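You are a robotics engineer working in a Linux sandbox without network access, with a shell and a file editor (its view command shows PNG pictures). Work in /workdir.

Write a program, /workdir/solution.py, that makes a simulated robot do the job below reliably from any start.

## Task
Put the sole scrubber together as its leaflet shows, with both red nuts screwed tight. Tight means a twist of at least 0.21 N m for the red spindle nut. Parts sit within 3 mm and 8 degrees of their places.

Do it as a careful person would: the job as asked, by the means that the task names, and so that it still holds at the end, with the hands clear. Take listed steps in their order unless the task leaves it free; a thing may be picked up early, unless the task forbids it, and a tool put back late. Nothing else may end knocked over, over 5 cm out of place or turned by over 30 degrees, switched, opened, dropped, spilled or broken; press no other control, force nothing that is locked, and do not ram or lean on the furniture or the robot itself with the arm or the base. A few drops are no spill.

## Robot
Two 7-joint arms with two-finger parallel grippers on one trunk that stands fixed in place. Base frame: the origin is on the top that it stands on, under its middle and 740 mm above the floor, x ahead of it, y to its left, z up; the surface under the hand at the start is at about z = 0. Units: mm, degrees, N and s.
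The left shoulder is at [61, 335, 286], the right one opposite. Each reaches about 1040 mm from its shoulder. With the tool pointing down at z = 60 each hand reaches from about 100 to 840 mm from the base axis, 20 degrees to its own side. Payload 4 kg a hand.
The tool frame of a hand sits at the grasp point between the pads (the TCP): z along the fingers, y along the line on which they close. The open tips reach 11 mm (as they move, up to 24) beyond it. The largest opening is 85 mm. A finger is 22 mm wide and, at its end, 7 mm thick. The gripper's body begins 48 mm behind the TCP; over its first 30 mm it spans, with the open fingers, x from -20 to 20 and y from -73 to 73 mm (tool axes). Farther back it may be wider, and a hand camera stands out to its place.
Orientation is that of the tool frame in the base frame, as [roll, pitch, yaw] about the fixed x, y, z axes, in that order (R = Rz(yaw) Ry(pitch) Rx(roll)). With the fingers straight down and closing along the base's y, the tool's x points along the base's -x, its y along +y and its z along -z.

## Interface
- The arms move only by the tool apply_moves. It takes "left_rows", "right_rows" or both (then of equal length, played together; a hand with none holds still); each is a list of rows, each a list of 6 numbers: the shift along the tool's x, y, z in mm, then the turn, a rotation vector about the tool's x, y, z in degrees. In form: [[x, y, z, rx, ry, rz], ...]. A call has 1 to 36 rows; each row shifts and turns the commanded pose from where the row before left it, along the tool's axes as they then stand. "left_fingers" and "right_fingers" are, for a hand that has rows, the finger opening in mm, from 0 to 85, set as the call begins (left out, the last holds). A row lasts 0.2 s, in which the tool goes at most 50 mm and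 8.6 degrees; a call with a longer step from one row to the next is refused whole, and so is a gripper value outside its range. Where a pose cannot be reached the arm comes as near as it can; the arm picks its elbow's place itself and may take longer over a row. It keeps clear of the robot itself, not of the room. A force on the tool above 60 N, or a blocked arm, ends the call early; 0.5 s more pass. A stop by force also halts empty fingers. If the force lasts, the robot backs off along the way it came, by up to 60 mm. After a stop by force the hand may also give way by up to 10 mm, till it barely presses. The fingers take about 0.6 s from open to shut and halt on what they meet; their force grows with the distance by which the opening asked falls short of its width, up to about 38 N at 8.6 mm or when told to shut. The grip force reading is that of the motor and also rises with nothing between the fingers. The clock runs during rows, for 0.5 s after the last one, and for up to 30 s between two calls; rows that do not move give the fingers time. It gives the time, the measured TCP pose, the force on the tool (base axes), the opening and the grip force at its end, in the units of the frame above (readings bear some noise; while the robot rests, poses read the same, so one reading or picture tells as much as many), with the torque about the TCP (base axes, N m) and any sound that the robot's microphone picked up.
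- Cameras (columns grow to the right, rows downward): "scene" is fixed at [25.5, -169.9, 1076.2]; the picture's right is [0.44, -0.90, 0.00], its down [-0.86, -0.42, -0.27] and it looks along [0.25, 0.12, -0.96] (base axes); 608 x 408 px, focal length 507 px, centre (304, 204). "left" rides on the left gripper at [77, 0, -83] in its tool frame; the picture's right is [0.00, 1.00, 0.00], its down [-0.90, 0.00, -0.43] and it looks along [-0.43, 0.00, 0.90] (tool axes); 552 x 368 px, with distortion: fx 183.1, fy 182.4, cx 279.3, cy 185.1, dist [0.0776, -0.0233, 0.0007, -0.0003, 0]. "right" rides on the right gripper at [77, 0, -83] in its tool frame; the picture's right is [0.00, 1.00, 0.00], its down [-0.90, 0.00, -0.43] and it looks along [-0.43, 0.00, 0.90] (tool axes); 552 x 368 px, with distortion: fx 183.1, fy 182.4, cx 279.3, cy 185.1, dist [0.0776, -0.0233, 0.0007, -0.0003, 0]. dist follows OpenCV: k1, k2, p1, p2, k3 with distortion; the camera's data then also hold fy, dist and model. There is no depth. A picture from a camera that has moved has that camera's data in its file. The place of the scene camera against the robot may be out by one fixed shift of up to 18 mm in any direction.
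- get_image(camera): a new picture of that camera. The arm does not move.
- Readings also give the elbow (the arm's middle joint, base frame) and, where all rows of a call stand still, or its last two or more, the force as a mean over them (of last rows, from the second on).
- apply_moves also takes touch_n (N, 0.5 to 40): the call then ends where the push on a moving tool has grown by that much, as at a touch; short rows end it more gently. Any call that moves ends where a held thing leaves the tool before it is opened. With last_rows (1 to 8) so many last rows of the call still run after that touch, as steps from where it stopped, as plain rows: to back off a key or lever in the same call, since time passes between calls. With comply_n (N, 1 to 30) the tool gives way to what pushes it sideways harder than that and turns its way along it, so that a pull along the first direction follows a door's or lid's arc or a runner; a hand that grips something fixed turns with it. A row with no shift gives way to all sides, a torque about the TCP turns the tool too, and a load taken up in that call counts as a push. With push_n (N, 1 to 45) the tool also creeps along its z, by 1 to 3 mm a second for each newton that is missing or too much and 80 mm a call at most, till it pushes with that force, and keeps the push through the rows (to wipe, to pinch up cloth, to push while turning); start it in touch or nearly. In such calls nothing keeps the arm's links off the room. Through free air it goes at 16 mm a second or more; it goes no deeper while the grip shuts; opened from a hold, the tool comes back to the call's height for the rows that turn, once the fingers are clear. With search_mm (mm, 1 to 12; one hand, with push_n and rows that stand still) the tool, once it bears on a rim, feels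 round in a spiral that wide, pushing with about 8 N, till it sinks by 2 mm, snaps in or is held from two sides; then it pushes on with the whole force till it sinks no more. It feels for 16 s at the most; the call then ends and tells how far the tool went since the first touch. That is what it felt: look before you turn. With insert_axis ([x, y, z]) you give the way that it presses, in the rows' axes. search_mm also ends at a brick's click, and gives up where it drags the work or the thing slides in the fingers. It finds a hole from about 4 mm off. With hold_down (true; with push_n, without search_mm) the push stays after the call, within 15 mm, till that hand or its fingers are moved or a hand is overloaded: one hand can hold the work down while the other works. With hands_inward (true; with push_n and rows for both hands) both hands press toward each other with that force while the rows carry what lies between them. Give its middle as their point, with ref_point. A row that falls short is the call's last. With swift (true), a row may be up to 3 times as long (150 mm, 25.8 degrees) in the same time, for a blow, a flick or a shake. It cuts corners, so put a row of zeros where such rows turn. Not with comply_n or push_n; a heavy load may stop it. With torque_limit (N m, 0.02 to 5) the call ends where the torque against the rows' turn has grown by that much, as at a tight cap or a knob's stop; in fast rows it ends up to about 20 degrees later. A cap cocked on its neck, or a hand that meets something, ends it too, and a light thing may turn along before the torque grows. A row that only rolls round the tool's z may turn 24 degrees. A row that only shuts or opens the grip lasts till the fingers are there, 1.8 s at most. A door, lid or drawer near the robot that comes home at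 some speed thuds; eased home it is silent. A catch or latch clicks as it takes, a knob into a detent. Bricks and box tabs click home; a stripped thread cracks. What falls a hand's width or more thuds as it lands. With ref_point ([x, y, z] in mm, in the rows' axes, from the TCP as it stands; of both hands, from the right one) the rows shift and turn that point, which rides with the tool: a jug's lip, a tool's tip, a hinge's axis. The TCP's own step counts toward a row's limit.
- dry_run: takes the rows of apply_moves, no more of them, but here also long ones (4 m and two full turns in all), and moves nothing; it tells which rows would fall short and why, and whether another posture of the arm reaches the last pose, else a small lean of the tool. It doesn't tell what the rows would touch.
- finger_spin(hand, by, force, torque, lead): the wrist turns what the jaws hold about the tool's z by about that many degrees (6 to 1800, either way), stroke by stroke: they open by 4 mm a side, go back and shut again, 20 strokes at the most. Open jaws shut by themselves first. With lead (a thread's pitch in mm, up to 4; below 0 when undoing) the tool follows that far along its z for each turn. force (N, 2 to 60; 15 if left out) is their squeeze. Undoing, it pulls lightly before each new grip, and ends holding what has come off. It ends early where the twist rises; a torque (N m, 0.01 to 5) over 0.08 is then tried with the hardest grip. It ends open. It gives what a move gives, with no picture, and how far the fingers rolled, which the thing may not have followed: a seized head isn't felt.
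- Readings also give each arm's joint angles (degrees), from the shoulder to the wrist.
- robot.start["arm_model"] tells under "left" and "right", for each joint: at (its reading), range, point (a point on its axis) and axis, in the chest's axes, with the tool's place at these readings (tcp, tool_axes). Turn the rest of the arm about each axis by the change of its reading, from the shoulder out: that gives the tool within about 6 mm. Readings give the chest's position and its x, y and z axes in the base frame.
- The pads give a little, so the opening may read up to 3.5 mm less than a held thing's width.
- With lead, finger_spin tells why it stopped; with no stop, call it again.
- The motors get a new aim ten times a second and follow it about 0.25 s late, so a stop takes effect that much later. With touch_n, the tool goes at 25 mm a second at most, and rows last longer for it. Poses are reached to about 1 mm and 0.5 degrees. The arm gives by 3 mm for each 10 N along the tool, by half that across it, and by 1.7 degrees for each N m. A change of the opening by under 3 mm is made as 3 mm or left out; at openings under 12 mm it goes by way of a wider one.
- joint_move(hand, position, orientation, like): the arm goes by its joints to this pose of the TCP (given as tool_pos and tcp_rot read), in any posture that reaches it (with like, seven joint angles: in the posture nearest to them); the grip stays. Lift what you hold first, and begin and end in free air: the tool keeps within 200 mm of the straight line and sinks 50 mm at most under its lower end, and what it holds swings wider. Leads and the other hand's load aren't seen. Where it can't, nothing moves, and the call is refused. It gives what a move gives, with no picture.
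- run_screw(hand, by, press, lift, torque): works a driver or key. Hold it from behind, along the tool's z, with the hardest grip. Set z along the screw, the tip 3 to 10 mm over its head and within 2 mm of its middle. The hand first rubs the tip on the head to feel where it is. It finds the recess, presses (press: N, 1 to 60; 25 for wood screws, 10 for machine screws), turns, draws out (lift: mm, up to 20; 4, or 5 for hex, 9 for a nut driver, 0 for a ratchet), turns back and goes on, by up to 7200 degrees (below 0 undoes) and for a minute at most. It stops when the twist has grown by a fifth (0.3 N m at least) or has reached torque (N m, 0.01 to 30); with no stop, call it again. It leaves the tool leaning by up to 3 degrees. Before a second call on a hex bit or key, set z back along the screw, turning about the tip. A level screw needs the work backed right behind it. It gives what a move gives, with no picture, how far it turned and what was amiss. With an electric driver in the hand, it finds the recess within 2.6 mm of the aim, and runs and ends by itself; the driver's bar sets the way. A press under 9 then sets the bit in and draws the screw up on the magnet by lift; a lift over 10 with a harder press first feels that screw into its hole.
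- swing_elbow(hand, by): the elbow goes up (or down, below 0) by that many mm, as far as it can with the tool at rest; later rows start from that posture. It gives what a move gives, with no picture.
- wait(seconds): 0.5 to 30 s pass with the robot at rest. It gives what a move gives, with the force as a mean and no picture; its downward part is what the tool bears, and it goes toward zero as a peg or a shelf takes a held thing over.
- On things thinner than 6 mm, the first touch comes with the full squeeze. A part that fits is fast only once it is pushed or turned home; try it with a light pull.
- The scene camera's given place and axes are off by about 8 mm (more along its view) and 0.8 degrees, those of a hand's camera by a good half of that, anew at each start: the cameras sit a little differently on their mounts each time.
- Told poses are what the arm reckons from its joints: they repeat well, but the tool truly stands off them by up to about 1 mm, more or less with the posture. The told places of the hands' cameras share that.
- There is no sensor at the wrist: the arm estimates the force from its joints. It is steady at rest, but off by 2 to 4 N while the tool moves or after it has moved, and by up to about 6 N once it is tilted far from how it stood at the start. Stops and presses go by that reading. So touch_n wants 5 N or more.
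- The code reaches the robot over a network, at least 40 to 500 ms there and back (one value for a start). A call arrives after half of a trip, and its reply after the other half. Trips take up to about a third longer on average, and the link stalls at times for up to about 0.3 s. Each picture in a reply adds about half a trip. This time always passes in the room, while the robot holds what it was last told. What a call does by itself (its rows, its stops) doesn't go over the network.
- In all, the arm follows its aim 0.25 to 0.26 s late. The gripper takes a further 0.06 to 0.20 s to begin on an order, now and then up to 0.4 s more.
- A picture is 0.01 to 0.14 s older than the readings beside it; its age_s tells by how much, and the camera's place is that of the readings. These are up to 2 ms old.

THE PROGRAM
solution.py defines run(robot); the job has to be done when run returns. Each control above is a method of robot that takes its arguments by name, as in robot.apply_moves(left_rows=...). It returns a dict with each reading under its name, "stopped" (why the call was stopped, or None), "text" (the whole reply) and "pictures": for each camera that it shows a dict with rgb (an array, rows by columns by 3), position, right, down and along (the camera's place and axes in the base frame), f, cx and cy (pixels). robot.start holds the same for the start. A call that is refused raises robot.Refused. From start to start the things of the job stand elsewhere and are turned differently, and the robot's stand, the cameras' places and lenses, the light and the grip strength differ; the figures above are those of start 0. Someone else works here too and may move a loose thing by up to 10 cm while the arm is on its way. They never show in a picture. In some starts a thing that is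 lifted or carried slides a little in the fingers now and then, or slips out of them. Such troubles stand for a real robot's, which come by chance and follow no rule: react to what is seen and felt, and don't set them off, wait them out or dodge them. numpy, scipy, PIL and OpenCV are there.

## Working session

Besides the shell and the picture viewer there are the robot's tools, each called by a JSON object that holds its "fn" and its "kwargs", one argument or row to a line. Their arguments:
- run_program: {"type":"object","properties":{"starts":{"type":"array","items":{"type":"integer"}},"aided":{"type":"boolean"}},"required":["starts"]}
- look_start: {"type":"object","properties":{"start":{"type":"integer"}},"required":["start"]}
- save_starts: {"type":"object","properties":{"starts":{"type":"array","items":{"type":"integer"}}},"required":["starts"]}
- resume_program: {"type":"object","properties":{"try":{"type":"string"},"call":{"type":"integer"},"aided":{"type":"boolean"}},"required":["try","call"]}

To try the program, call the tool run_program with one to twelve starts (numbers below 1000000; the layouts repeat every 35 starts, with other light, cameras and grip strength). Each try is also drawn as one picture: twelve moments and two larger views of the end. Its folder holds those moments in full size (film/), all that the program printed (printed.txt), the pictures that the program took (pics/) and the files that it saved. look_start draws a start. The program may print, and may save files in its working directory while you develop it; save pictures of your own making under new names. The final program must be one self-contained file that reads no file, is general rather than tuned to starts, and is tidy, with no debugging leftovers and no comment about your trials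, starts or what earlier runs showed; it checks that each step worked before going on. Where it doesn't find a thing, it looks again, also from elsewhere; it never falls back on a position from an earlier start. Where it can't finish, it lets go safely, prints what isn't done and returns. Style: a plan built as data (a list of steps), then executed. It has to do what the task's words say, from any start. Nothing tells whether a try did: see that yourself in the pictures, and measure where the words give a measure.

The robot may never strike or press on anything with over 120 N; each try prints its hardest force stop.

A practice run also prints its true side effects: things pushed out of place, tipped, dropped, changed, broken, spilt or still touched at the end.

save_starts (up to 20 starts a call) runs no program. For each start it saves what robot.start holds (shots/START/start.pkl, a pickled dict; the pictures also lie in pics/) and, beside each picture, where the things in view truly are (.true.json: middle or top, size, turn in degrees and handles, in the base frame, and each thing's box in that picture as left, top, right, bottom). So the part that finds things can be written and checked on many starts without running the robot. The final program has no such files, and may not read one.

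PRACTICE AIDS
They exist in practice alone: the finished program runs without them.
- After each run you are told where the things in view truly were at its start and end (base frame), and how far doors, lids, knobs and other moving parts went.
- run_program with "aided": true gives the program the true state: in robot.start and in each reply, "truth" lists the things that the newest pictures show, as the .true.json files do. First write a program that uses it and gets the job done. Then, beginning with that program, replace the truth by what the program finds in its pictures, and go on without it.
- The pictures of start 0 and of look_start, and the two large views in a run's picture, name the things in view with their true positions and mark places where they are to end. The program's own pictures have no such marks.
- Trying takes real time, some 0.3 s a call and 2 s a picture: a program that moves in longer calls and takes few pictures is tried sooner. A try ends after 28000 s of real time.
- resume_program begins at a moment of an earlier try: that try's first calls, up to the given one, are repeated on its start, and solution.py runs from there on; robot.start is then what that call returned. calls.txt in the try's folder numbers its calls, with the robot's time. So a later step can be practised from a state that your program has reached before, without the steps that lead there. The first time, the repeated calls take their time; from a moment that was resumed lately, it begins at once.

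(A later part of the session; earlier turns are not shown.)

```bash
cd /workdir; cat src/a_head.py src/h_job.py
```

```text
"""Put the sole scrubber together as its leaflet shows.

The hand cameras survey the bench, are calibrated on the housing, and yield the parts and a
height map of all that stands in the way.  PLAN is then executed step by step: for each step a
part, an arm and a grasp are chosen that keep clear of the map, and the result is checked.
Lengths are in mm and angles in degrees; the bench top is at z = 0.
"""
from contextlib import suppress
from dataclasses import dataclass, field
from functools import cache, cached_property
from itertools import product

import cv2
import numpy as np
from scipy import ndimage
from scipy.optimize import least_squares
from scipy.spatial.transform import Rotation

# ---------------------------------------------------------------- the kit and its leaflet

PLAN = [  # (action, part, side of the housing: -1 right, 0 middle, +1 left)
    ("mount", "flange", -1), ("mount", "flange", 1), ("mount", "brush", 0),
    ("mount", "black ring", -1), ("mount", "black ring", 1),
    ("mount", "blue ring", -1), ("mount", "blue ring", 1),
    ("mount", "white ring", -1), ("mount", "white ring", 1),
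    ("mount", "flange", -1), ("mount", "flange", 1),
    ("mount", "guard", -1), ("mount", "guard", 1),
    ("mount", "nut", -1), ("tighten", "nut", -1),
    ("mount", "nut", 1), ("tighten", "nut", 1),
]


@dataclass(frozen=True)
class Kind:
    slabs: tuple  # from its foot up: half sizes along its own x and y, and the height of each slab's top
    period: float  # the turn after which it fits again; 0 if it fits at any turn
    width: float  # between the pads, which close along its y
    floor: float  # height of the fingertips over its foot when it is held
    falls: tuple = ()  # the other ways in which it can lie, as turns about its own axes

    @property
    def rests(self):
        """Its orientations on the bench, but for a turn about the upright."""
        turns = {(axis, sign * angle % 360) for axis, angle in self.falls for sign in (1, -1)}
        return [np.eye(3)] + [turn(*fall) for fall in sorted(turns)]

    @cached_property
    def half(self):
        return max(self.slabs)[:2]

    @property
    def height(self):
        return self.slabs[-1][2]

    @property
    def round(self):
        return self.half[0] == self.half[1]

    @property
    def middle(self):
        return np.array([0, 0, self.height / 2])

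    @cached_property
    def hull(self):
        """Points whose convex hull is the part's."""
        points, bottom = [], 0.0
        for half_x, half_y, top in self.slabs:
            for z in (bottom, top):
                corners = product((-half_x, half_x), (-half_y, half_y), [z])
                points.extend(circle(half_x, z, 24)[0] if self.round else corners)
            bottom = top
        return np.array(points)

    @cached_property
    def edges(self):
        """Points spread over the edges of that hull."""
        return self.hull[::2] if self.round else np.array([(a + b) / 2 for a, b in product(self.hull, self.hull)])

    def bottom(self, pose):
        """The height of the lowest point of a part in this pose."""
        return pose(self.hull)[:, 2].min()

    def quarter_turns(self, axes):
        """How many quarter turns between the pads stand a part with these axes upright."""
        up = abs(axes[2, 2]) if self.period == 90 else axes[2, 2]
        return 0 if up > 0.7 else 1 if abs(axes[2, 0]) > 0.7 else 2

    def face(self, pose, eye):
        """The height of the face that a part in this pose turns to an eye."""
        return self.height * (pose.inverse()(eye)[2] > self.height / 2)

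    def upturned(self, pose):
        return pose * Pose(2 * self.middle, turn("x", 180))

    def plainly(self, pose):
        """The same pose of a round part told with its y level and, if both its faces are alike, its z upward."""
        if not self.round or pose.upright:
            return pose
        x, y, z = pose.R[:, 2] * (-1 if self.period == 90 and pose.R[2, 2] < 0 else 1)
        axes = turn("z", np.degrees(np.arctan2(y, x))) @ turn("y", np.degrees(np.arctan2(np.hypot(x, y), z)))
        return Pose(pose(self.middle) - axes @ self.middle, axes)


ROUND_FALLS = (("y", 90), ("y", 180))
RING = Kind(((27.5, 27.5, 18.0),), 90.0, 55.0, 3.0, ROUND_FALLS)
KINDS = {"flange": Kind(((20.0, 20.0, 9.0),), 90.0, 40.0, 2.0, ROUND_FALLS),
         "black ring": RING, "blue ring": RING, "white ring": RING,
         "nut": Kind(((10.0, 10.0, 4.0), (15.0, 15.0, 14.0)), 0.0, 29.0, 4.0, ROUND_FALLS),
         "guard": Kind(((45.0, 9.0, 15.0), (45.0, 2.5, 62.0)), 180.0, 4.0, 40.0, (("x", 98), ("y", 90))),
         "brush": Kind(((45.0, 25.0, 12.0), (42.5, 22.5, 32.0)), 180.0, 45.0, 15.0, (("x", 90), ("y", 90), ("y", 180)))}
CELL, LEVEL_STEP = 2.0, 6.0  # of the bench maps
BOARD_Z = 300.0  # how high a leaning board is taken to be

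# The housing, in its own frame: x across, y along, origin on the bench under its middle.
DECK_Z, FRAME_Z, COLLAR_Z, SHOULDER_Z, PIN_Z = 50.0, 57.0, 56.0, 122.0, 143.5
THREAD_Z = 135.0  # of a nut's foot as it takes the thread
SPINDLE_Y, SLOT_Y, COLLAR_R, FRAME_WALL = 80.0, 135.0, 16.0, 4.0
FRAMES = [(0.0, 45.7, 25.7), (-SLOT_Y, 45.7, 9.7), (SLOT_Y, 45.7, 9.7)]  # y, inner half sizes
HOUSING_HALF = (72.0, 152.0)
HUB_R, HOLE_HALF = 14.3, 6.5
THREAD_PITCH = 1.25

UP = np.array([0.0, 0.0, 1.0])
HANDS = ("right", "left")
SIDE = {"right": -1, "left": 1}


# ---------------------------------------------------------------- small geometry

def turn(axis, angle):
    """Rotation matrix about one of the axes 'x', 'y', 'z'."""
    c, s = np.cos(np.radians(angle)), np.sin(np.radians(angle))
    return np.array({"x": [[1, 0, 0], [0, c, -s], [0, s, c]],
                     "y": [[c, 0, s], [0, 1, 0], [-s, 0, c]],
                     "z": [[c, -s, 0], [s, c, 0], [0, 0, 1]]}[axis], float)


def pointing_down(yaw, lean=0.0):
    """Tool axes with the camera looking toward yaw; lean tips the hand about its closing line."""
    return turn("z", yaw) @ np.diag([-1.0, 1.0, -1.0]) @ turn("y", lean)


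def wrap(angle, period=360.0):
    return (angle + period / 2) % period - period / 2


def unit(vectors):
    return vectors / np.maximum(np.linalg.norm(vectors, axis=-1, keepdims=True), 1e-9)


@dataclass
class Pose:
    p: np.ndarray
    R: np.ndarray

    @staticmethod
    def flat(x, y, z=0.0, yaw=0.0):
        return Pose(np.array([x, y, z], float), turn("z", yaw))

    @property
    def yaw(self):
        return np.degrees(np.arctan2(self.R[1, 0], self.R[0, 0]))

    @property
    def upright(self):
        """Whether a part in this pose stands level on its foot."""
        return bool(self.R[2, 2] > 0.9999)

    def __call__(self, points):
        return np.asarray(points) @ self.R.T + self.p

    def __mul__(self, other):
        return Pose(self(other.p), self.R @ other.R)

    def inverse(self):
        return Pose(-self.R.T @ self.p, self.R.T)

    def shifted(self, by):
        return Pose(self.p + by, self.R)

    def step_to(self, other):
        """The shift and the turn (rotation vector), in this pose's own axes, that lead to the other."""
        return np.r_[self.R.T @ (other.p - self.p), Rotation.from_matrix(self.R.T @ other.R).as_rotvec(degrees=True)]

    def nudged(self, step):
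        """This pose after a shift and a turn (rotation vector) in its own axes."""
        return self * Pose(np.asarray(step[:3], float), Rotation.from_rotvec(step[3:], degrees=True).as_matrix())


def circle(radius, z, count=32):
    """Points of a level circle and their outward normals."""
    angles = np.linspace(0, 2 * np.pi, count, endpoint=False)
    normals = np.c_[np.cos(angles), np.sin(angles), np.zeros(count)]
    return normals * radius + UP * z, normals


def rectangle(half_x, half_y, z, corner, spacing):
    """Points on the sides of a level rectangle, short of its corners, and their outward normals."""
    points, normals = [], []
    for normal in np.array([[1.0, 0, 0], [-1, 0, 0], [0, 1, 0], [0, -1, 0]]):
        along = np.cross(UP, normal)
        out, half = abs(normal @ [half_x, half_y, 0]), abs(along @ [half_x, half_y, 0]) - corner
        for offset in np.linspace(-half, half, max(2, int(2 * half / spacing) + 1)):
            points.append(normal * out + along * offset + UP * z)
            normals.append(normal)
    return np.array(points), np.array(normals)


# ---------------------------------------------------------------- the job

# Views that cover an arm's half of the bench: x, y (outward), z, yaw (outward), lean.
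OUTER_VIEWS = [(420, 200, 300, 10, 0), (520, 300, 320, 20, -10), (480, 290, 280, 90, -15), (310, 290, 270, 95, -20),
               (330, 300, 270, 165, -20)]
INNER_VIEWS = [(340, 150, 270, 180, 0), (210, 90, 270, 180, -10), (250, 100, 270, 265, -15)]
ROUND_THE_HOUSING = [  # ahead, aside, z, yaw: views for the calibration
    (35, 0, 235, 270), (30, -60, 205, 180), (30, 60, 205, 180), (35, 0, 235, 90), (30, 60, 205, 5), (30, -60, 205, 5)]
SEARCH_PLACES = [*product((230, 500), (0, -300, 300)), (90, -170), (90, 170)]  # x, and y from the housing's
PECKS = [  # shifts along a round part's x and y, and turns, tried where it doesn't go over its spindle
    (0, 0, 0), (1, 0, 0), (-1, 0, 0), (0, 1, 0), (0, -1, 0), (0, 0, 6), (0, 0, -6),
    (1.2, 1.2, 0), (-1.2, 1.2, 0), (-1.2, -1.2, 0), (1.2, -1.2, 0), (0, 0, 12), (0, 0, -12)]
SIDESTEPS = (0, 0.8, -0.8, 1.6, -1.6, 0.4, -0.4, 2.4, -2.4, 1.2, -1.2)  # likewise across an oblong part
DIP = 4.5  # the slope of an oblong part with one end on the deck and the other on its frame
# Strokes on a nut: the angle, the angle per row, and the twist (N m) at which the stroke ends.
RUN = (150.0, 15.0, 0.3)  # runs it down; the twist is the 0.21 asked for and a margin for the arm's estimate
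PROOF = (30.0, 3.0, 0.3)  # tries whether it is tight; the estimate is steadier in a slow turn
PULL_UP = (150.0, 15.0, 0.7)  # takes it on as far as even a weak grip can
SQUEEZE = 12.0  # short of a part's width: the full grip, and fingers that miss it don't reach on into the bench
PRESS = 2.5  # how far the fingers are aimed into a part that they drag; the arm's give makes it some 8 N
ATTEMPTS = 12


def area(middle, reach):
    """The x and y of the cells of a map round a place."""
    return [np.arange(centre - half, centre + half, CELL) for centre, half in zip(middle, np.broadcast_to(reach, 2))]


class Job:
    def __init__(self, robot):
        self.hands = [Hand(robot, name) for name in HANDS]
        self.bench = Bench(self.hands)
        self.vain_searches = 0  # after each of them the hands look from other sides

    # ---- moving about

    def park(self, hand):
        if not hand.parked:
            hand.rise()
            for joints in self.bench.route(hand, PARK):
                hand.swing(joints)
            hand.parked = True

    def travel(self, hand, tools):
        """Swing the hand through free air to the first of these poses, ready to go on down through the others."""
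        postures = hand.arm.follow(tools)
        if not postures:
            raise Setback("a pose is out of reach")
        hand.rise()
        for other in self.hands:
            if other is not hand:
                self.park(other)
        for joints in self.bench.route(hand, postures[0]):
            hand.swing(joints)
        if tools[1:] and not hand.can_follow(tools[1:]):
            raise Setback("the arm can't go down there")
        hand.trail = tools[:-1]

    def tour(self, hand, tools):
        """Pictures from those of the poses that the hand gets to."""
        views = []
        for tool in tools:
            with suppress(Setback):
                self.travel(hand, [tool])
                views.append(hand.look())
        return views

    def nearest_hand(self, place):
        return min(self.hands, key=lambda hand: np.linalg.norm(hand.arm.shoulder - place) + 150 * hand.parked)

    # ---- looking

    def overview(self, hand, stations, outward=0.0, lift=0.0):
        side = SIDE[hand.name]
        return self.tour(hand, [Pose(np.array([x, side * (y + outward), z + lift]), pointing_down(side * yaw, lean))
                                for x, y, z, yaw, lean in stations])

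    def circle_housing(self, hand, housing):
        side = SIDE[hand.name]
        tools = [housing * Pose.flat(0, 0, z, side * yaw) * Pose(np.array([ahead, side * aside, 0]), pointing_down(0))
                 for ahead, aside, z, yaw in ROUND_THE_HOUSING]
        return self.tour(hand, map(hand.arm.tipped, tools))

    def look_round(self, place, backs=(-30, 40, 120)):
        """Pictures of a place from several sides, with the tool standing back from it by the first length that fits."""
        hand = self.nearest_hand(place)
        solids, tools = self.bench.solids(hand), []
        for quarter in np.arange(0, 360, 90) + 25 * self.vain_searches:
            options = [Pose(Pose.flat(*place[:2], z, quarter + yaw)([-back, 0, 0]), pointing_down(quarter + yaw, lean))
                       for z, lean, back, yaw in product((200, 260), (0, -20, 20), backs, (0, -30, 30))]
            tools += [tool for tool in options if room(hand.arm, [tool], hand_balls(85), solids) > 25][:1]
        hand.rise()
        hand.grip(85)
        return self.tour(hand, tools)

    def survey(self):
        """Calibrate both cameras, and find the housing, the parts and all that is in the way."""
        bench, views = self.bench, []
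        for hand in self.hands:
            wide = self.overview(hand, OUTER_VIEWS + INNER_VIEWS)
            hand.eye.balance(wide)
            views += wide
        housing = spot_housing(views) or spot_housing(self.overview(self.hands[0], OUTER_VIEWS + INNER_VIEWS, lift=60))
        if not housing:
            raise Setback("the housing was not found")
        for hand in reversed(self.hands):
            close = self.circle_housing(hand, housing)
            housing, misfit = calibrate(close, housing) if len(close) > 3 else (None, np.inf)
            if misfit > 0.7:
                raise Setback("the views of the housing do not agree")
            bench.housing[hand.name], aside = housing, SIDE[hand.name] * housing.p[1]
            views += close + (self.overview(hand, OUTER_VIEWS, aside - 20) if aside > 100 else [])
        self.update(views, *area((380, housing.p[1]), (400, 620)))
        bench.others = map_bench(views, bench.solids(self.hands[0]), housing.p[1])

    def update(self, views, xs, ys):
        """Bring the places of the loose parts in an area up to date; true if any lies elsewhere than thought."""
        bench, news, changed = self.bench, [], False
        fixed = bench.others + [Solid.box(bench.housing[HANDS[0]], HOUSING_HALF, FRAME_Z)]
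        unseen = [part for part in bench.parts if not part.mounted]
        for name, rough in spot_parts(views, xs, ys):
            pose = min(solid.distance(rough.p) for solid in fixed) > -8 and sight(views, name, rough)
            same = [part for part in bench.loose(name) if pose and np.linalg.norm(part.pose.p - pose.p) < 15]
            unseen = [part for part in unseen if part not in same]
            if pose and not same:
                news.append((name, pose))

        def may_be_at(part, pose):
            if not part.pose:
                return len(views) > 1
            return (np.linalg.norm(part.pose.p - pose.p) < 140 and showing(views, part.pose(part.kind.middle))
                    and not sight(views, part.name, part.pose))

        for name, pose in news:
            part = next((part for part in unseen if part.name == name and may_be_at(part, pose)), None)
            if part:
                part.pose, changed = pose, True
                unseen.remove(part)
        return changed

    def search(self, part):
        """Look for a part, however it lies: round the place where it went missing, then farther off."""
        last, part.lost_at = part.lost_at, None
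        places = [np.array([x, y + self.bench.housing[HANDS[0]].p[1], 0]) for x, y in SEARCH_PLACES]
        if last is not None:
            places = [last, *sorted(places, key=lambda place: np.linalg.norm(place - last))]
        for place in places:
            views = self.look_round(place)
            if len(views) > 1:
                self.update(views, *area(place, 260))
                alike = [other for other in self.bench.parts if other is not part and other.kind is part.kind]
                rest = self.bench.solids(self.hands[0], part, spindles=()), [other.pose for other in alike if other.pose]
                for rough in [part.pose] if part.pose else spot_lost(views, part.name, *area(place, 260), *rest):
                    middle = rough(part.kind.middle)
                    near = showing(views, middle) + self.look_round(middle, backs=(60, 20, -30, 120))
                    part.pose = next(spot_lost(near, part.name, *area(middle, 60), *rest), part.pose)
                    if part.pose:
                        return
        self.vain_searches += 1

    # ---- handling

    def confirm(self, grasp, close):
        """Measure the part from where the hand is, and make sure that nothing round it has been moved."""
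        part = grasp.part
        if not part.ready:  # it has just been measured from all round
            return part.pose
        view = grasp.hand.look()
        pose = sight([view], part.name, part.pose) if close or view.shows(part.pose(part.kind.hull)).all() else part.pose
        if not pose:
            part.lose(part.pose.p)
            raise Setback(f"the {part.name} was not seen where it lay")
        planned, part.pose = grasp.tool(), pose
        if not part.ready or np.abs(planned.step_to(grasp.tool())).max() > 8:
            part.tries = []
            raise Setback(f"the {part.name} has been moved")
        if self.update([view], *area(pose.p, 160)):
            raise Setback("a part has been moved")
        return pose

    @staticmethod
    def take(grasp):
        """Shut the fingers on the part, and see how it sits between them."""
        hand, part, load = grasp.hand, grasp.part, grasp.load()
        hand.grip(max(load.width - SQUEEZE, 0))
        if not hand.holds(load.width):
            hand.grip(grasp.opening)
            part.lose(part.pose.p)
            raise Setback(f"the fingers did not close well on the {part.name}")
        pose, closing = hand.tool * load.hold.inverse(), hand.tool.R[:, 1]
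        if part.ready and part.kind.round:
            seen, support = measure([hand.look()], part.name, part.pose)
            if support > SEEN and seen.upright and abs(closing @ (seen.p - pose.p)) < 1.5:
                part.pose = seen
        if part.ready:  # the pads have brought it to their middle, and squared it unless it is round
            centred = part.pose.p + closing * (closing @ (pose.p - part.pose.p))
            pose = Pose.flat(*centred[:2], 0, (part.pose if part.kind.round else pose).yaw)
        part.pose, hand.load = pose, Load(part, pose.inverse() * hand.tool, load.width)

    def pick(self, grasp):
        """Take a part and lift it into free air."""
        hand, part = grasp.hand, grasp.part
        opening, solids = grasp.opening, self.bench.solids(hand, part)
        part.tries.append(grasp)
        hand.grip(opening)
        self.travel(hand, best_approach(hand.arm, grasp.tool(), hand_balls(opening), solids, NEAR))
        hand.grip(85)
        sightings = [part.pose, self.confirm(grasp, close=False)]
        for tool in hand.trail[1:]:
            hand.move(tool, opening=opening, touch_n=12)
        sightings.append(self.confirm(grasp, close=True))
        if not part.kind.round:  # nothing will centre it lengthwise, so go by the middle one of the sightings
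            length = part.pose.R[:, 0]
            part.pose = part.pose.shifted(length * np.median([length @ (pose.p - part.pose.p) for pose in sightings]))
        if not hand.slide(grasp.tool(), step=5, touch_n=8) and np.linalg.norm(hand.tool.p - grasp.tool().p) > 5:
            raise Setback(f"the fingers met something on their way to the {part.name}")
        self.take(grasp)
        hand.trail = best_approach(hand.arm, hand.aim, load_balls(hand.load), solids, 12)[:-1]
        hand.rise()

    def set_down(self, hand):
        """Lay what the hand holds on a free patch of the bench, or else back where it lay."""
        part = hand.load.part
        pose = self.bench.laying(hand, hand.load, foresight=True)[0] or part.pose
        tool = pose * hand.load.hold
        self.travel(hand, descent(tool))
        hand.move(tool.shifted(UP * 20), touch_n=10)
        hand.slide(tool.shifted(UP * -4), step=2, touch_n=6)
        hand.let_go()
        part.lose(pose(part.kind.middle))
        part.tries = []
        hand.rise()

    def drag(self, part, hand, tool, way):
        """Draw a part that the fingers can't get round into the open, by pressing on its top."""
        heights = part.pose(part.kind.hull)[:, 2]
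        bottom = tool.shifted(UP * (max(heights.min() - 10, 2) - heights.max()))
        hand.rise()
        hand.grip(0)
        self.travel(hand, best_approach(hand.arm, tool, hand_balls(0), self.bench.solids(hand, part), 12))
        part.lose(part.pose(part.kind.middle) + way / 2)
        part.tries = []
        for pose in hand.trail[1:]:
            hand.move(pose, touch_n=10)
        if not hand.slide(bottom, step=1.5, touch_n=6):
            hand.slide(hand.aim.shifted(UP * -PRESS))
            hand.slide(hand.aim.shifted(way), step=6, touch_n=20)
            hand.trail = best_approach(hand.arm, hand.aim, hand_balls(0), self.bench.solids(hand), 12)[:-1]
        hand.rise()

    def insert(self, hand, seat):
        """Lower the load into its seat and let it go."""
        if not (self.thread_on if hand.load.part.kind.round else self.slot_in)(hand, seat):
            raise Setback("the part does not go into its seat")
        hand.let_go()

    @staticmethod
    def rest_on_rim(hand, seat):
        """Set the load on the rim beside its way in: that levels it, and tells how far it has slid in the fingers."""
        load, kind = hand.load, hand.load.part.kind
        rim, aside, force, most_up = (PIN_Z, 8, 6, 1) if kind.round else (FRAME_Z, 4, 8, 3)
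        most_down = max(kind.height - kind.floor, 10)
        beside = seat * Pose.flat(*aside * load.hold.R[:2, 1], rim - seat.p[2]) * load.hold
        hand.move(beside.shifted(UP * (most_down + 4)), touch_n=12)
        hand.slide(beside.shifted(UP * -5), step=1.5, touch_n=force)
        if hand.foot > rim + most_down:
            raise Setback("the part meets something above its seat")
        load.hold = load.hold.shifted(UP * max(hand.foot - rim, -most_up))

    def thread_on(self, hand, seat):
        """Lower a round load over its spindle, feeling round where it lands on an edge; true once it is on."""
        def tool(z):
            return seat * Pose.flat(peck[0], peck[1], z - seat.p[2], peck[2]) * hand.load.hold

        self.rest_on_rim(hand, seat)
        ledge = SHOULDER_Z if hand.load.part.kind.period else PIN_Z  # the lowest edge on which it may catch
        lowest = max(seat.p[2], LOWEST_ON_SPINDLE)
        for (scale, force), steps in product(((1, 6), (0.5, 11)), PECKS):
            peck = scale * np.array(steps)
            hand.move(tool(hand.foot + 4), touch_n=15)
            hand.slide(tool(lowest - 3 * (lowest == seat.p[2])), step=2, touch_n=force)
            if hand.foot < min(lowest + 9, ledge - 1.5):
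                return True
        return False

    def slot_in(self, hand, seat):
        """Dip one end of an oblong load into its frame, push it up to the wall and lower the other; true once it is in."""
        def tool(ahead, z, dip):
            return seat * Pose(end + [way * ahead, aside, z - DECK_Z], turn("y", way * dip)) * Pose.flat(*-end) * load.hold

        load, way = hand.load, -np.sign(seat.R[0, 0])  # the end nearer to the robot goes first
        end = np.array([way * load.part.kind.half[0], 0, 0])
        for aside in SIDESTEPS:
            self.rest_on_rim(hand, seat)
            hand.move(tool(-5, FRAME_Z + 4, DIP), touch_n=15)
            hand.slide(tool(-5, DECK_Z - 2, DIP), step=1, touch_n=7)
            if hand.foot < FRAME_Z - 1.5:
                hand.slide(tool(4, DECK_Z + 1, DIP), step=0.7, touch_n=6)
                wall = way * ((seat.inverse() * hand.tool * load.hold.inverse())(end) - end)[0]
                hand.slide(tool(wall, DECK_Z + 1, 0), roll=0.7, touch_n=12)
                hand.slide(tool(wall, DECK_Z - 4, 0), step=1, touch_n=11)
                if hand.foot < DECK_Z + 1.5:
                    return True
            hand.move(hand.aim.shifted(UP * 8), touch_n=15)
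        return False

    def fetch(self, name, side):
        """Pick up a part of this name, after standing upright on the bench all that has fallen. Returns the hand."""
        bench = self.bench
        for _ in range(8):
            for part in bench.parts:
                if not part.pose and (part.lost_at is not None or part.name == name and not bench.loose(name)):
                    self.search(part)
            parts = [part for part in bench.loose() if not part.ready][:1] or bench.loose(name)
            if not parts:
                raise Setback(f"no {name} was found")
            grasp = bench.choose_grasp(parts, side)[0]
            part = grasp.part if grasp else parts[0]
            drag = (not grasp or len(part.tries) > 2) and bench.choose_drag(part)
            if drag:
                self.drag(part, *drag)
                continue
            grasp = grasp or bench.choose_grasp(parts, side, last_resort=True)[0]
            if not grasp:
                raise Setback(f"the {part.name} lies where the fingers don't get to it")
            fits = grasp.part.ready and bench.seating(grasp.hand, grasp.load(), side)[0]
            self.pick(grasp)
            if fits:
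                return grasp.hand
            self.set_down(grasp.hand)
        raise Setback(f"the {name} does not come to stand upright")

    def mount(self, name, side):
        """Put a part of this name in its seat, unless one that is missing is seen to have got there."""
        part = next((part for part in self.bench.parts if part.name == name and not part.pose), None)
        seat = self.bench.seat(self.hands[0], name, side)
        if not part or not on_seat(self.look_round(seat.p), name, seat):
            hand = self.fetch(name, side)
            part, seat = hand.load.part, self.bench.seating(hand, hand.load, side)[0]
            if not seat:
                raise Setback(f"the {name} can't be set in as it is held")
            self.travel(hand, lowering(part.kind, seat, hand.load.hold))
            del hand.trail[1:]
            self.insert(hand, seat)
            part.lose(seat.p)
            hand.rise()
            if not on_seat([hand.look()], name, seat):
                raise Setback(f"the {name} is not in its seat")
        part.pose, part.mounted = seat, True

    def tighten(self, name, side):
        """Run the nut down stroke by stroke, until it lies on the stack and bears the twist again and again."""
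        if self.bench.stack(side)[-1].name != name:
            self.mount(name, side)
        *_, below, nut = self.bench.stack(side)
        hand, top = self.nearest_hand(nut.pose.p), below.pose.p[2] + below.kind.height
        home = self.bench.housing[hand.name] * Pose.flat(0, side * SPINDLE_Y, top)
        x, y, _ = home.p - hand.arm.shoulder
        tool = Pose(home([0, 0, 3 + tip_reach(nut.kind.width)]), pointing_down(np.degrees(np.arctan2(y, x)) + 180))
        start = tool.nudged([0, 0, 0, 0, 0, -RUN[0] / 2])
        self.travel(hand, [tool.shifted(UP * 55), tool])
        hand.grip(nut.kind.width + SPARE)
        hand.move(tool, step=5, touch_n=8)
        tight = False
        with suppress(Slip):
            tight = any(hand.stroke(start, *RUN) and sum(hand.stroke(start, *PROOF) for _ in range(4)) >= 3
                        for _ in range(24))
            for _ in range(6 * tight):
                hand.stroke(start, *PULL_UP)
        hand.rise()
        if not (tight and (on_seat([hand.look()], name, home) or on_seat(self.look_round(home.p), name, home))):
            nut.lose(home.p)
            raise Setback("the nut does not come tight on its stack")
        nut.pose = home

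    def recover(self):
        """Get into free air, and lay down what is still held."""
        for hand in self.hands:
            hand.rise()
            if hand.load:
                self.set_down(hand)

    def attempt(self, action, *details):
        """Carry out one step, anew after each setback; returns what kept it from being done, if anything."""
        trouble = None
        for _ in range(ATTEMPTS):
            try:
                self.recover()
                return getattr(self, action)(*details)
            except (Setback, ValueError, cv2.error) as setback:  # the last two come of pictures that show too little
                trouble = setback
        return trouble


def run(robot):
    job = Job(robot)
    steps = [("survey",)] + PLAN
    for index, step in enumerate(steps):
        trouble = job.attempt(*step)
        if trouble:
            print(f"Stopped, as {trouble}. Not done: {steps[index:]}")
            break
    else:
        print("The sole scrubber is put together and both nuts are tight.")
    for hand in job.hands:
        if job.attempt("park", hand) and hand.load:
            with suppress(Setback):
                hand.unload()
```

```bash
cd /workdir; cat src/g_plan.py src/d_arm.py
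```

```text
# ---------------------------------------------------------------- choosing grasps and ways

PARK = np.array([0.0, -10, 0, 40, 0, 50, 90])
TUCKED = np.array([0.0, 0, 95, 0, 85])  # the middle joints of an arm that is drawn in, with the hand hanging high
LEANS = range(-40, 61, 10)
NEAR = 50.0  # from where the hand has its last look at a part
HOVER_Z = 180.0  # of a part's foot over the housing
LOWEST_ON_SPINDLE = 75.0  # any lower and the spindle's pin would meet the palm
HANDY = level_grid(np.arange(160, 560, 40), np.arange(-440, 441, 40), 0.0).reshape(-1, 3)  # places in easy reach
DETOUR = 30.0  # the cost of a move that only takes a part to a handier place
SPARE, RELEASE = 16.0, 11.0  # how much wider than a part the fingers come down on it, and leave it


def tip_reach(opening):
    """How far the fingertips stand beyond the TCP."""
    return np.interp(opening, [10, 30, 40, 50, 55, 65, 75, 85], [24.5, 23.7, 22.6, 21.1, 20.1, 17.8, 14.8, 11.0])


@cache
def hand_balls(opening):
    """Balls that cover the hand: rows of x, y, z in the tool's axes and radius."""
    tip, half = tip_reach(opening), opening / 2
    knuckle = [np.interp(opening, [0, 50, 85], values) for values in ([55, 61, 62], [-64, -76, -87])]
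    finger = np.array([(x, half + 3.5, tip - 3.5, 3.5) for x in (-7.5, 0, 7.5)]
                      + [(x, half + out, tip - back, out) for x in (-5, 5) for out, back in ((6, 19), (8, 36))]
                      + [(x, y, z, 11) for x in (-6, 6) for y, z in np.linspace((half + 15, tip - 50), knuckle, 4)]
                      + [(0, 0.6 * half + 8, -52, 20), (0, 30, -88, 24), (56, 11, -146, 18), (56, 32, -146, 18)])
    body = ([(0, 0, -68, 21), (-41, 0, -95, 19), (-41, 0, -110, 19), (82, 0, -99, 21), (55, 0, -116, 11)]
            + [(0, 0, -z, 42 if z < 220 else 47) for z in range(120, 320, 30)])
    return np.r_[finger, finger * [1, -1, 1, 1], body]


def load_balls(load):
    """Balls that cover the hand together with the edges of its load."""
    points = load.hold.inverse()(load.part.kind.edges)
    return np.r_[hand_balls(load.width), np.c_[points, np.ones(len(points))]]


def clearance(arm, postures, balls, solids):
    """For each posture, the least gap between the solids or the bench and the arm with these balls on its tool."""
    points = []
    for joints in postures:
        elbow, wrist, tool = arm.links(joints)
        points.append(np.r_[tool(balls[:, :3]), np.linspace(wrist, elbow, 7), np.linspace(elbow, arm.shoulder, 9)[:5]])
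    points, radii = np.array(points), np.r_[balls[:, 3], np.full(12, 50.0)]
    over_bench = np.where(radii > 10, points[..., 2], np.inf)  # the fingers may come near it
    links = np.arange(len(radii)) >= len(balls)
    return (np.min([over_bench] + [solid.distance(points) - solid.berth * links for solid in solids], 0) - radii).min(1)


def room(arm, tools, balls, solids):
    """The clearance along a row of tool poses; far below zero if the arm can't follow them smoothly."""
    postures = arm.follow(tools)
    return clearance(arm, postures, balls, solids).min() if postures else -999.0


def awkwardness(arm, tool):
    """Grows where the wrist is nearly straight, turned over or near the end of its spin."""
    joints = arm.posture(tool)
    if joints is None:
        return 999.0
    roll, tip, spin = np.abs(joints[4:])
    return max(30 - tip, 0) / 5 + max(roll - 60, 0) / 25 + (spin / 150) ** 4


def lowering(kind, seat, hold):
    """Tool poses on the way from over the housing down to where a part is let go."""
    lowest = max(seat.p[2], LOWEST_ON_SPINDLE * kind.round)
    return [seat.shifted(UP * (z - seat.p[2])) * hold for z in np.linspace(HOVER_Z, lowest, 4)]


def descent(tool):
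    return [tool.shifted(UP * above) for above in (150, 110, 70, 35, 0)]


def approach(tool, last=NEAR, shift=UP * 100):
    """Poses from free air to a tool pose: down by this shift, then a last stretch along the fingers."""
    near = tool.shifted(-last * tool.R[:, 2])
    return [near.shifted(by) for by in (shift + UP * (NEAR - last), shift * [1, 1, 0] + UP * 25)] + [near, tool]


def finely(tools):
    """The same way with two more poses on each stretch."""
    return [Pose(p, a.R) for a, b in zip(tools, tools[1:]) for p in np.linspace(a.p, b.p, 4)[:3]] + tools[-1:]


def best_of(options, cost, merit, cap, floor=-150.0):
    """The option whose capped merit less its cost is highest, and that score; None if all are under the floor."""
    best, top = None, floor
    for price, option in sorted(((cost(option), option) for option in options), key=lambda pair: pair[0]):
        if cap - price <= top:
            break
        score = min(merit(option), cap) - price
        if score > top:
            best, top = option, score
    return best, top


def best_approach(arm, tool, balls, solids, last):
    """The approach to a tool pose that slants off what is near, and leaves the most room."""
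    def merit(shift):
        postures = arm.follow(finely(approach(tool, last, shift)))
        if not postures:
            return -999.0
        gaps = clearance(arm, postures, balls, solids)
        return min(gaps[:4].min(), 18) + 0.3 * min(gaps[0], 40) + 3 * min(gaps.min() - min(gaps[-1], 6), 0)

    shifts = [shift for top in (100, 160) for shift in [UP * top, *circle(25, top, 8)[0], *circle(50, top, 8)[0]]]
    best = best_of(shifts, lambda shift: 0.05 * np.hypot(*shift[:2]) + 0.02 * shift[2], merit, 30)[0]
    return approach(tool, last, shifts[0] if best is None else best)


@dataclass(eq=False)
class Part:
    name: str
    pose: Pose = None  # None while it isn't known where the part is
    mounted: bool = False
    tries: list = field(default_factory=list)  # the grasps that were tried on it
    lost_at: np.ndarray = None  # where it went missing, till it has been looked for

    def lose(self, place):
        self.pose, self.mounted, self.lost_at = None, False, place

    @property
    def kind(self):
        return KINDS[self.name]

    @property
    def ready(self):
        """Whether it stands upright on the bench."""
        return self.pose.upright and self.pose.p[2] < 2

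    def pinches(self):
        """The ways to close the pads on it: along which of its own axes (None for any level line), and the hand's yaw."""
        if self.kind.round and abs(self.pose.R[2, 2]) > 0.97:
            return [(None, yaw) for yaw in range(0, 360, 5)]
        return [(axis, np.degrees(np.arctan2(*self.pose.R[1::-1, axis])) + side)
                for axis, side in product((1, 2), (-90, 90)) if abs(self.pose.R[2, axis]) < 0.7]


@dataclass
class Grasp:
    hand: Hand
    part: Part
    axis: int
    yaw: float
    lean: float
    spare: float

    @property
    def by_foot(self):
        """A guard on its side is pinched above its plate by the foot, as the plate's thin edge gives no hold."""
        return self.part.name == "guard" and self.axis == 2 and abs(self.part.pose.R[2, 1]) > 0.7

    @property
    def width(self):
        kind = self.part.kind
        return kind.slabs[0][2] if self.by_foot else kind.height if self.axis == 2 else kind.width

    @property
    def opening(self):
        return self.width + self.spare

    def tool(self):
        """The tool's pose with the pads on the part."""
        part, kind, pose = self.part, self.part.kind, self.part.pose
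        closing = turn("z", self.yaw)[:, 1]
        if self.axis:
            closing = pose.R[:, self.axis] * np.sign(pose.R[:, self.axis] @ closing)
        ahead = unit(np.cross(closing, UP))
        axes = np.c_[ahead, closing, np.cross(ahead, closing)] @ pointing_down(0, self.lean)
        tip = tip_reach(self.width)
        pinch = axes @ [-4 * np.clip(self.lean / 20, -1, 1), 0, tip - 6]
        drop = -tip * axes[2, 2] + 11 * abs(axes[2, 0]) + (self.width / 2 + 5) * abs(axes[2, 1])
        middle = pose([0, 0, self.width / 2 if self.axis == 2 else max(kind.height / 2, kind.floor + 2)])
        floor = max(kind.bottom(pose), 0) + (kind.floor if part.ready else 1.5)
        tips = floor if part.ready else max(floor, middle[2] + (1 if self.by_foot else -8))
        return Pose(np.array([middle[0] - pinch[0], middle[1] - pinch[1], tips + drop]), axes)

    def load(self):
        hold = self.part.pose.inverse() * self.tool()
        if not self.axis and not self.part.kind.period:  # it has no front, so its y may be counted along the pads
            hold = Pose.flat(0, 0, 0, np.degrees(np.arctan2(*hold.R[:2, 1]))) * hold
        return Load(self.part, hold, self.width)

    def likeness(self, other):
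        unlike = abs(wrap(other.yaw - self.yaw)) / 40 + abs(other.lean - self.lean) / 20 + abs(other.spare - self.spare) / 8
        return np.exp(-unlike) * (other.hand is self.hand)

    def cost(self):
        """Prefer an upright and wide open hand, a short reach, the arm at work already, and no repeat of a failure."""
        repeats = sum(3 + 7 * self.likeness(other) for other in self.part.tries)
        offset, tool = self.part.pose.p - self.hand.arm.shoulder, self.tool()
        return (0.15 * abs(self.lean) + 0.15 * max(-self.lean, 0) + 0.6 * (SPARE - self.spare)
                + 0.006 * np.hypot(*offset[:2]) + repeats + 1.0 * self.hand.parked + awkwardness(self.hand.arm, tool))


class Bench:
    """What is known of the bench: the housing as each arm reckons it, the parts, and all else as solids."""

    def __init__(self, hands):
        self.hands, self.housing, self.others = hands, {}, []
        self.parts = [Part(name) for action, name, _ in PLAN if action == "mount"]

    def loose(self, name=None):
        return [part for part in self.parts if part.pose and not part.mounted and name in (None, part.name)]

    def solids(self, hand, without=None, axis=None, spindles=(-1, 1)):
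        """All that this hand has to keep off, but for one part or what stands on one upright axis."""
        housing = self.housing[hand.name]
        things = [part_solid(part.kind, part.pose) for part in self.parts if part.pose and part is not without]
        things += [Solid.column(housing([0, side * SPINDLE_Y, 0]), 7, PIN_Z) for side in spindles]
        things = [solid for solid in things if axis is None or np.hypot(*(solid.middle - axis)[:2]) > 6]
        bases = [ArmBase(other.arm, 330 if other is hand else 750) for other in self.hands]
        trunk = [Solid.column(np.zeros(2), 62, 135), Solid.column(np.zeros(2), 36, 1100)]
        return things + bases + trunk + [Solid.box(housing, HOUSING_HALF, DECK_Z + 2)] + self.others

    def stack(self, side):
        """The parts on one spindle, from the bottom up."""
        axis = self.housing[HANDS[0]]([0, side * SPINDLE_Y, 0])
        return sorted((part for part in self.parts if part.mounted and np.hypot(*(part.pose.p - axis)[:2]) < 6),
                      key=lambda part: part.pose.p[2])

    def seat(self, hand, name, side):
        """Where the next part of this name goes."""
        housing = self.housing[hand.name]
        if not KINDS[name].round:
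            return housing * Pose.flat(0, side * SLOT_Y, DECK_Z)
        top = COLLAR_Z + sum(part.kind.height for part in self.stack(side))
        return housing * Pose.flat(0, side * SPINDLE_Y, THREAD_Z if name == "nut" else top)

    def seating(self, hand, load, side):
        """The best of the turns in which a load fits its seat, and its score."""
        kind, seat = load.part.kind, self.seat(hand, load.part.name, side)
        balls, solids = hand_balls(kind.width + RELEASE), self.solids(hand, load.part, seat.p)
        return best_of([seat * Pose.flat(0, 0, 0, yaw) for yaw in np.arange(0, 360, kind.period or 30)],
                       lambda pose: awkwardness(hand.arm, pose * load.hold),
                       lambda pose: room(hand.arm, lowering(kind, pose, load.hold), balls, solids), 6, floor=-20)

    def laying(self, hand, load, foresight=False):
        """The best pose in which to set a load down on a free patch, if possible nearer to upright, and its score.

        With foresight, the pose also has to allow the next quarter turn.
        """
        part, balls, solids = load.part, hand_balls(min(load.width + RELEASE, 85)), self.solids(hand, load.part)
        spare = np.min([solid.distance(HANDY) for solid in solids], 0) - np.hypot(*part.kind.half)
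        worth = np.minimum(spare, 60) - 0.03 * np.linalg.norm(HANDY - part.pose.p, axis=1)
        spots, turns, options = [], part.kind.quarter_turns(part.pose.R), []
        for index in np.argsort(-worth):
            if spare[index] > 10 and all(np.linalg.norm(HANDY[index] - HANDY[other]) > 70 for other in spots):
                spots.append(index)
        for rest in part.kind.rests:
            _, tilt, down = rest[2] @ load.hold.R
            if part.kind.quarter_turns(rest) <= turns and abs(tilt) < 0.3 and down < -0.3:
                for index, yaw in product(spots[:10], range(0, 360, 30)):
                    hull = part.kind.hull @ (turn("z", yaw) @ rest).T
                    pose = Pose(HANDY[index] - [*hull.mean(0)[:2], hull[:, 2].min()], turn("z", yaw) @ rest)
                    no_nearer = part.kind.quarter_turns(rest) == turns > 0
                    options.append((pose, 0.05 * (worth.max() - worth[index]) + DETOUR * no_nearer))

        def merit(option):
            gap = room(hand.arm, descent(option[0] * load.hold), balls, solids) - 8
            if gap < -10 or not foresight or not part.kind.quarter_turns(option[0].R):
                return gap if gap >= -10 else -999.0
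            held_at, part.pose = part.pose, option[0]
            then = self.choose_grasp([part], 0)[1]
            part.pose = held_at
            return min(gap, max(then + 10, -30))

        best, score = best_of(options, lambda option: option[1] + awkwardness(hand.arm, option[0] * load.hold), merit, 6)
        return best and best[0], score

    def choose_grasp(self, parts, side, last_resort=False):
        """The one of these parts, the arm and the grasp with the most room at both ends, and its score.

        The solids are generous and a touch stops the hand, so a grasp that overlaps them a little is worth a try.
        """
        options = [Grasp(hand, part, axis, yaw, lean, spare)
                   for part, hand, lean, spare in product(parts, self.hands, LEANS, (SPARE, SPARE / 2))
                   for axis, yaw in part.pinches()]
        solids = {(hand, part): self.solids(hand, part) for part, hand in product(parts, self.hands)}

        def merit(grasp):
            hand, part = grasp.hand, grasp.part
            gap = room(hand.arm, finely(approach(grasp.tool())), hand_balls(grasp.opening), solids[hand, part])
            if gap < (-22 if last_resort else -2 if part.tries else -10):
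                return -999.0
            pose, then = self.seating(hand, grasp.load(), side) if part.ready else (None, 0)
            if not pose:
                pose, then = self.laying(hand, grasp.load())
                then -= DETOUR * part.ready
            return min(gap, 14) + 2 * min(gap - 4, 0) + min(then - 5, 0) if pose else -999.0

        return best_of(options, Grasp.cost, merit, 14)

    def choose_drag(self, part):
        """The arm, the pose of its shut fingers on a part, and the shift that takes it into the open; or None."""
        edges, solids = part.pose(part.kind.edges), {hand: self.solids(hand, part) for hand in self.hands}
        top = np.append(part.pose(part.kind.middle)[:2], edges[:, 2].max())

        def gain(way):
            track = edges + np.linspace(0, 1, 12)[:, None, None] * way
            gaps = np.min([solid.distance(track) for solid in solids[self.hands[0]]], (0, 2))
            return (min(gaps[-1], 30) + 4 * min(gaps.min() - min(gaps[0], 3), 0) - 0.03 * np.linalg.norm(way)
                    - 0.1 * np.hypot(*(HANDY - top - way).T[:2]).min())

        def merit(option):
            hand, tool, way, _ = option
            return 3 * room(hand.arm, finely(approach(tool) + [tool.shifted(way)]), hand_balls(0), solids[hand])

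        ways = sorted((way for length in (60, 120, 200) for way in circle(length, 0, 24)[0]), key=gain)[-8:]
        poses = [(Pose(top, pointing_down(yaw, lean)).nudged([0, 0, -tip_reach(0), 0, 0, 0]), 0.2 * abs(lean))
                 for yaw, lean in product(range(0, 360, 30), LEANS)]
        options = [(hand, tool, way, cost - worth + 0.3 * awkwardness(hand.arm, tool))
                   for hand, (tool, cost), (way, worth) in product(self.hands, poses, zip(ways, map(gain, ways)))]
        best = best_of(options, lambda option: option[3], merit, 24)[0]
        return best[:3] if best and merit(best) > -12 else None

    def route(self, hand, goal):
        """Postures by which the arm swings to a goal posture with room to spare."""
        if not self.others:  # the survey keeps high above the bench
            return [goal]
        arm, start = hand.arm, hand.joints
        balls = load_balls(hand.load) if hand.load else hand_balls(round(hand.width))
        solids = self.solids(hand, hand.load and hand.load.part)

        def beside(joints):
            shifts = [UP * 70, UP * 160, *circle(110, 90, 8)[0]]
            vias = [arm.posture(arm.links(joints)[2].shifted(by)) for by in shifts]
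            return [via for via in vias if via is not None] + [np.r_[joints[0], TUCKED, joints[6]]]

        def postures(way):
            return np.concatenate([np.linspace(a, b, 2 + int(np.abs(b - a).max() / 4)) for a, b in zip([start] + way, way)])

        def merit(way):
            return clearance(arm, postures(way), balls, solids).min()

        ends = min(*clearance(arm, [start, goal], balls, solids), 30)
        ways = [[goal]] + [[via, goal] for joints in (start, goal, (start + goal) / 2) for via in beside(joints)]
        ways += [[first, second, goal] for first, second in product(beside(start), beside(goal))]
        way = best_of(ways, lambda option: 3 * len(option) + 10 * arm.trespasses(postures(option)), merit, ends - 2)[0]
        if not way or merit(way) < min(ends - 4, 14):
            arm.shunned.append(goal)
            raise Setback("there is no free way for the arm")
        return way


# ---------------------------------------------------------------- the arms

class Arm:
    """Kinematics of one arm, kept in the elbow-up posture in which its links lie in an upright plane."""

    def __init__(self, start, hand):
        model = start["arm_model"][hand]
        chest = Pose(np.array(start["chest position"]), np.array(start["chest axes"]).T)
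        points, tcp = chest(model["point"]), chest(model["tcp"])
        self.shoulder = np.array([points[0, 0], points[0, 1], points[1, 2]])
        self.upper, self.fore, self.hand = np.linalg.norm(np.diff([*points[1:6:2], tcp], axis=0), axis=1)
        self.limits = np.array(model["range"]) + np.outer([5, 3, 3, 4, 5, 4, 7], [1, -1])
        self.limits[0, 1] = 86  # the arm stays in front of the trunk
        self.limits[3, 0], self.limits[5, 0] = 22, 12  # a nearly straight elbow or wrist follows rows badly
        side = SIDE[hand]
        self.signs = np.array([-side, 1, side, 1, side, 1, side])
        self.shunned = []  # postures near which the arm has met something, or was not let pass

    def posture(self, tool):
        """Joint angles that reach the tool pose, or None."""
        wrist = tool.p - self.hand * tool.R[:, 2] - self.shoulder
        bend = (wrist @ wrist - self.upper ** 2 - self.fore ** 2) / (2 * self.upper * self.fore)
        if abs(bend) > 1:
            return None
        bend = np.arccos(bend)
        pitch = np.arctan2(np.hypot(*wrist[:2]), wrist[2]) - np.arctan2(self.fore * np.sin(bend),
                                                                        self.upper + self.fore * np.cos(bend))
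        swing, pitch, bend = np.degrees([np.arctan2(wrist[1], wrist[0]), pitch, bend])
        rest = (turn("z", swing) @ turn("y", pitch + bend)).T @ tool.R * [-1, -1, 1]
        roll = np.degrees(np.arctan2(rest[1, 2], rest[0, 2]))
        rest = turn("z", -roll) @ rest
        tip, spin = np.degrees([np.arctan2(rest[0, 2], rest[2, 2]), np.arctan2(rest[1, 0], rest[1, 1])])
        joints = np.array([swing, pitch, 0, bend, roll, tip, spin]) * self.signs
        possible = np.all((joints > self.limits[:, 0]) & (joints < self.limits[:, 1]))
        return joints if possible and not self.trespasses(joints) else None

    def tipped(self, tool):
        """The tool pose tipped toward the shoulder, about a point ahead of it, just as far as the arm needs."""
        pivot = tool([0, 0, 150])
        for angle in range(0, 50, 10):
            tip = Rotation.from_rotvec(angle * unit(np.cross(UP, self.shoulder - pivot)), degrees=True).as_matrix()
            pose = Pose(pivot + tip @ (tool.p - pivot) + UP * angle, tip @ tool.R)
            if self.posture(pose) is not None:
                return pose
        return tool

    def trespasses(self, postures):
        """How many of the shunned postures these come near."""
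        return sum(np.abs(postures - other).max(-1).min() < 15 for other in self.shunned)

    def follow(self, tools):
        """Postures that go smoothly through a row of tool poses, or None."""
        postures = []
        for tool in tools:
            postures.append(self.posture(tool))
            if postures[-1] is None:
                return None
        return postures if np.abs(np.diff(postures, axis=0)).max(initial=0) < 35 else None

    def legs(self, start, goal, longest):
        """Postures that cut a swing into legs so short that the arm takes each straight in its joints."""
        middle = (start + goal) / 2
        first, half, last = (self.links(joints)[2].p for joints in (start, middle, goal))
        if (np.linalg.norm((first + last) / 2 - half) < 70 and np.linalg.norm(last - first) < longest
                and np.all(np.abs(goal - start) < [90] * 6 + [140])):
            return [goal]
        return self.legs(start, middle, longest) + self.legs(middle, goal, longest)

    def links(self, joints):
        """Elbow, wrist and tool pose at these joint angles."""
        q = joints * self.signs
        axes = turn("z", q[0]) @ turn("y", q[1])
        elbow = self.shoulder + self.upper * axes[:, 2]
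        axes = axes @ turn("z", q[2]) @ turn("y", q[3])
        wrist = elbow + self.fore * axes[:, 2]
        axes = axes @ turn("z", q[4]) @ turn("y", q[5]) @ turn("z", q[6]) * [-1, -1, 1]
        return elbow, wrist, Pose(wrist + self.hand * axes[:, 2], axes)
```

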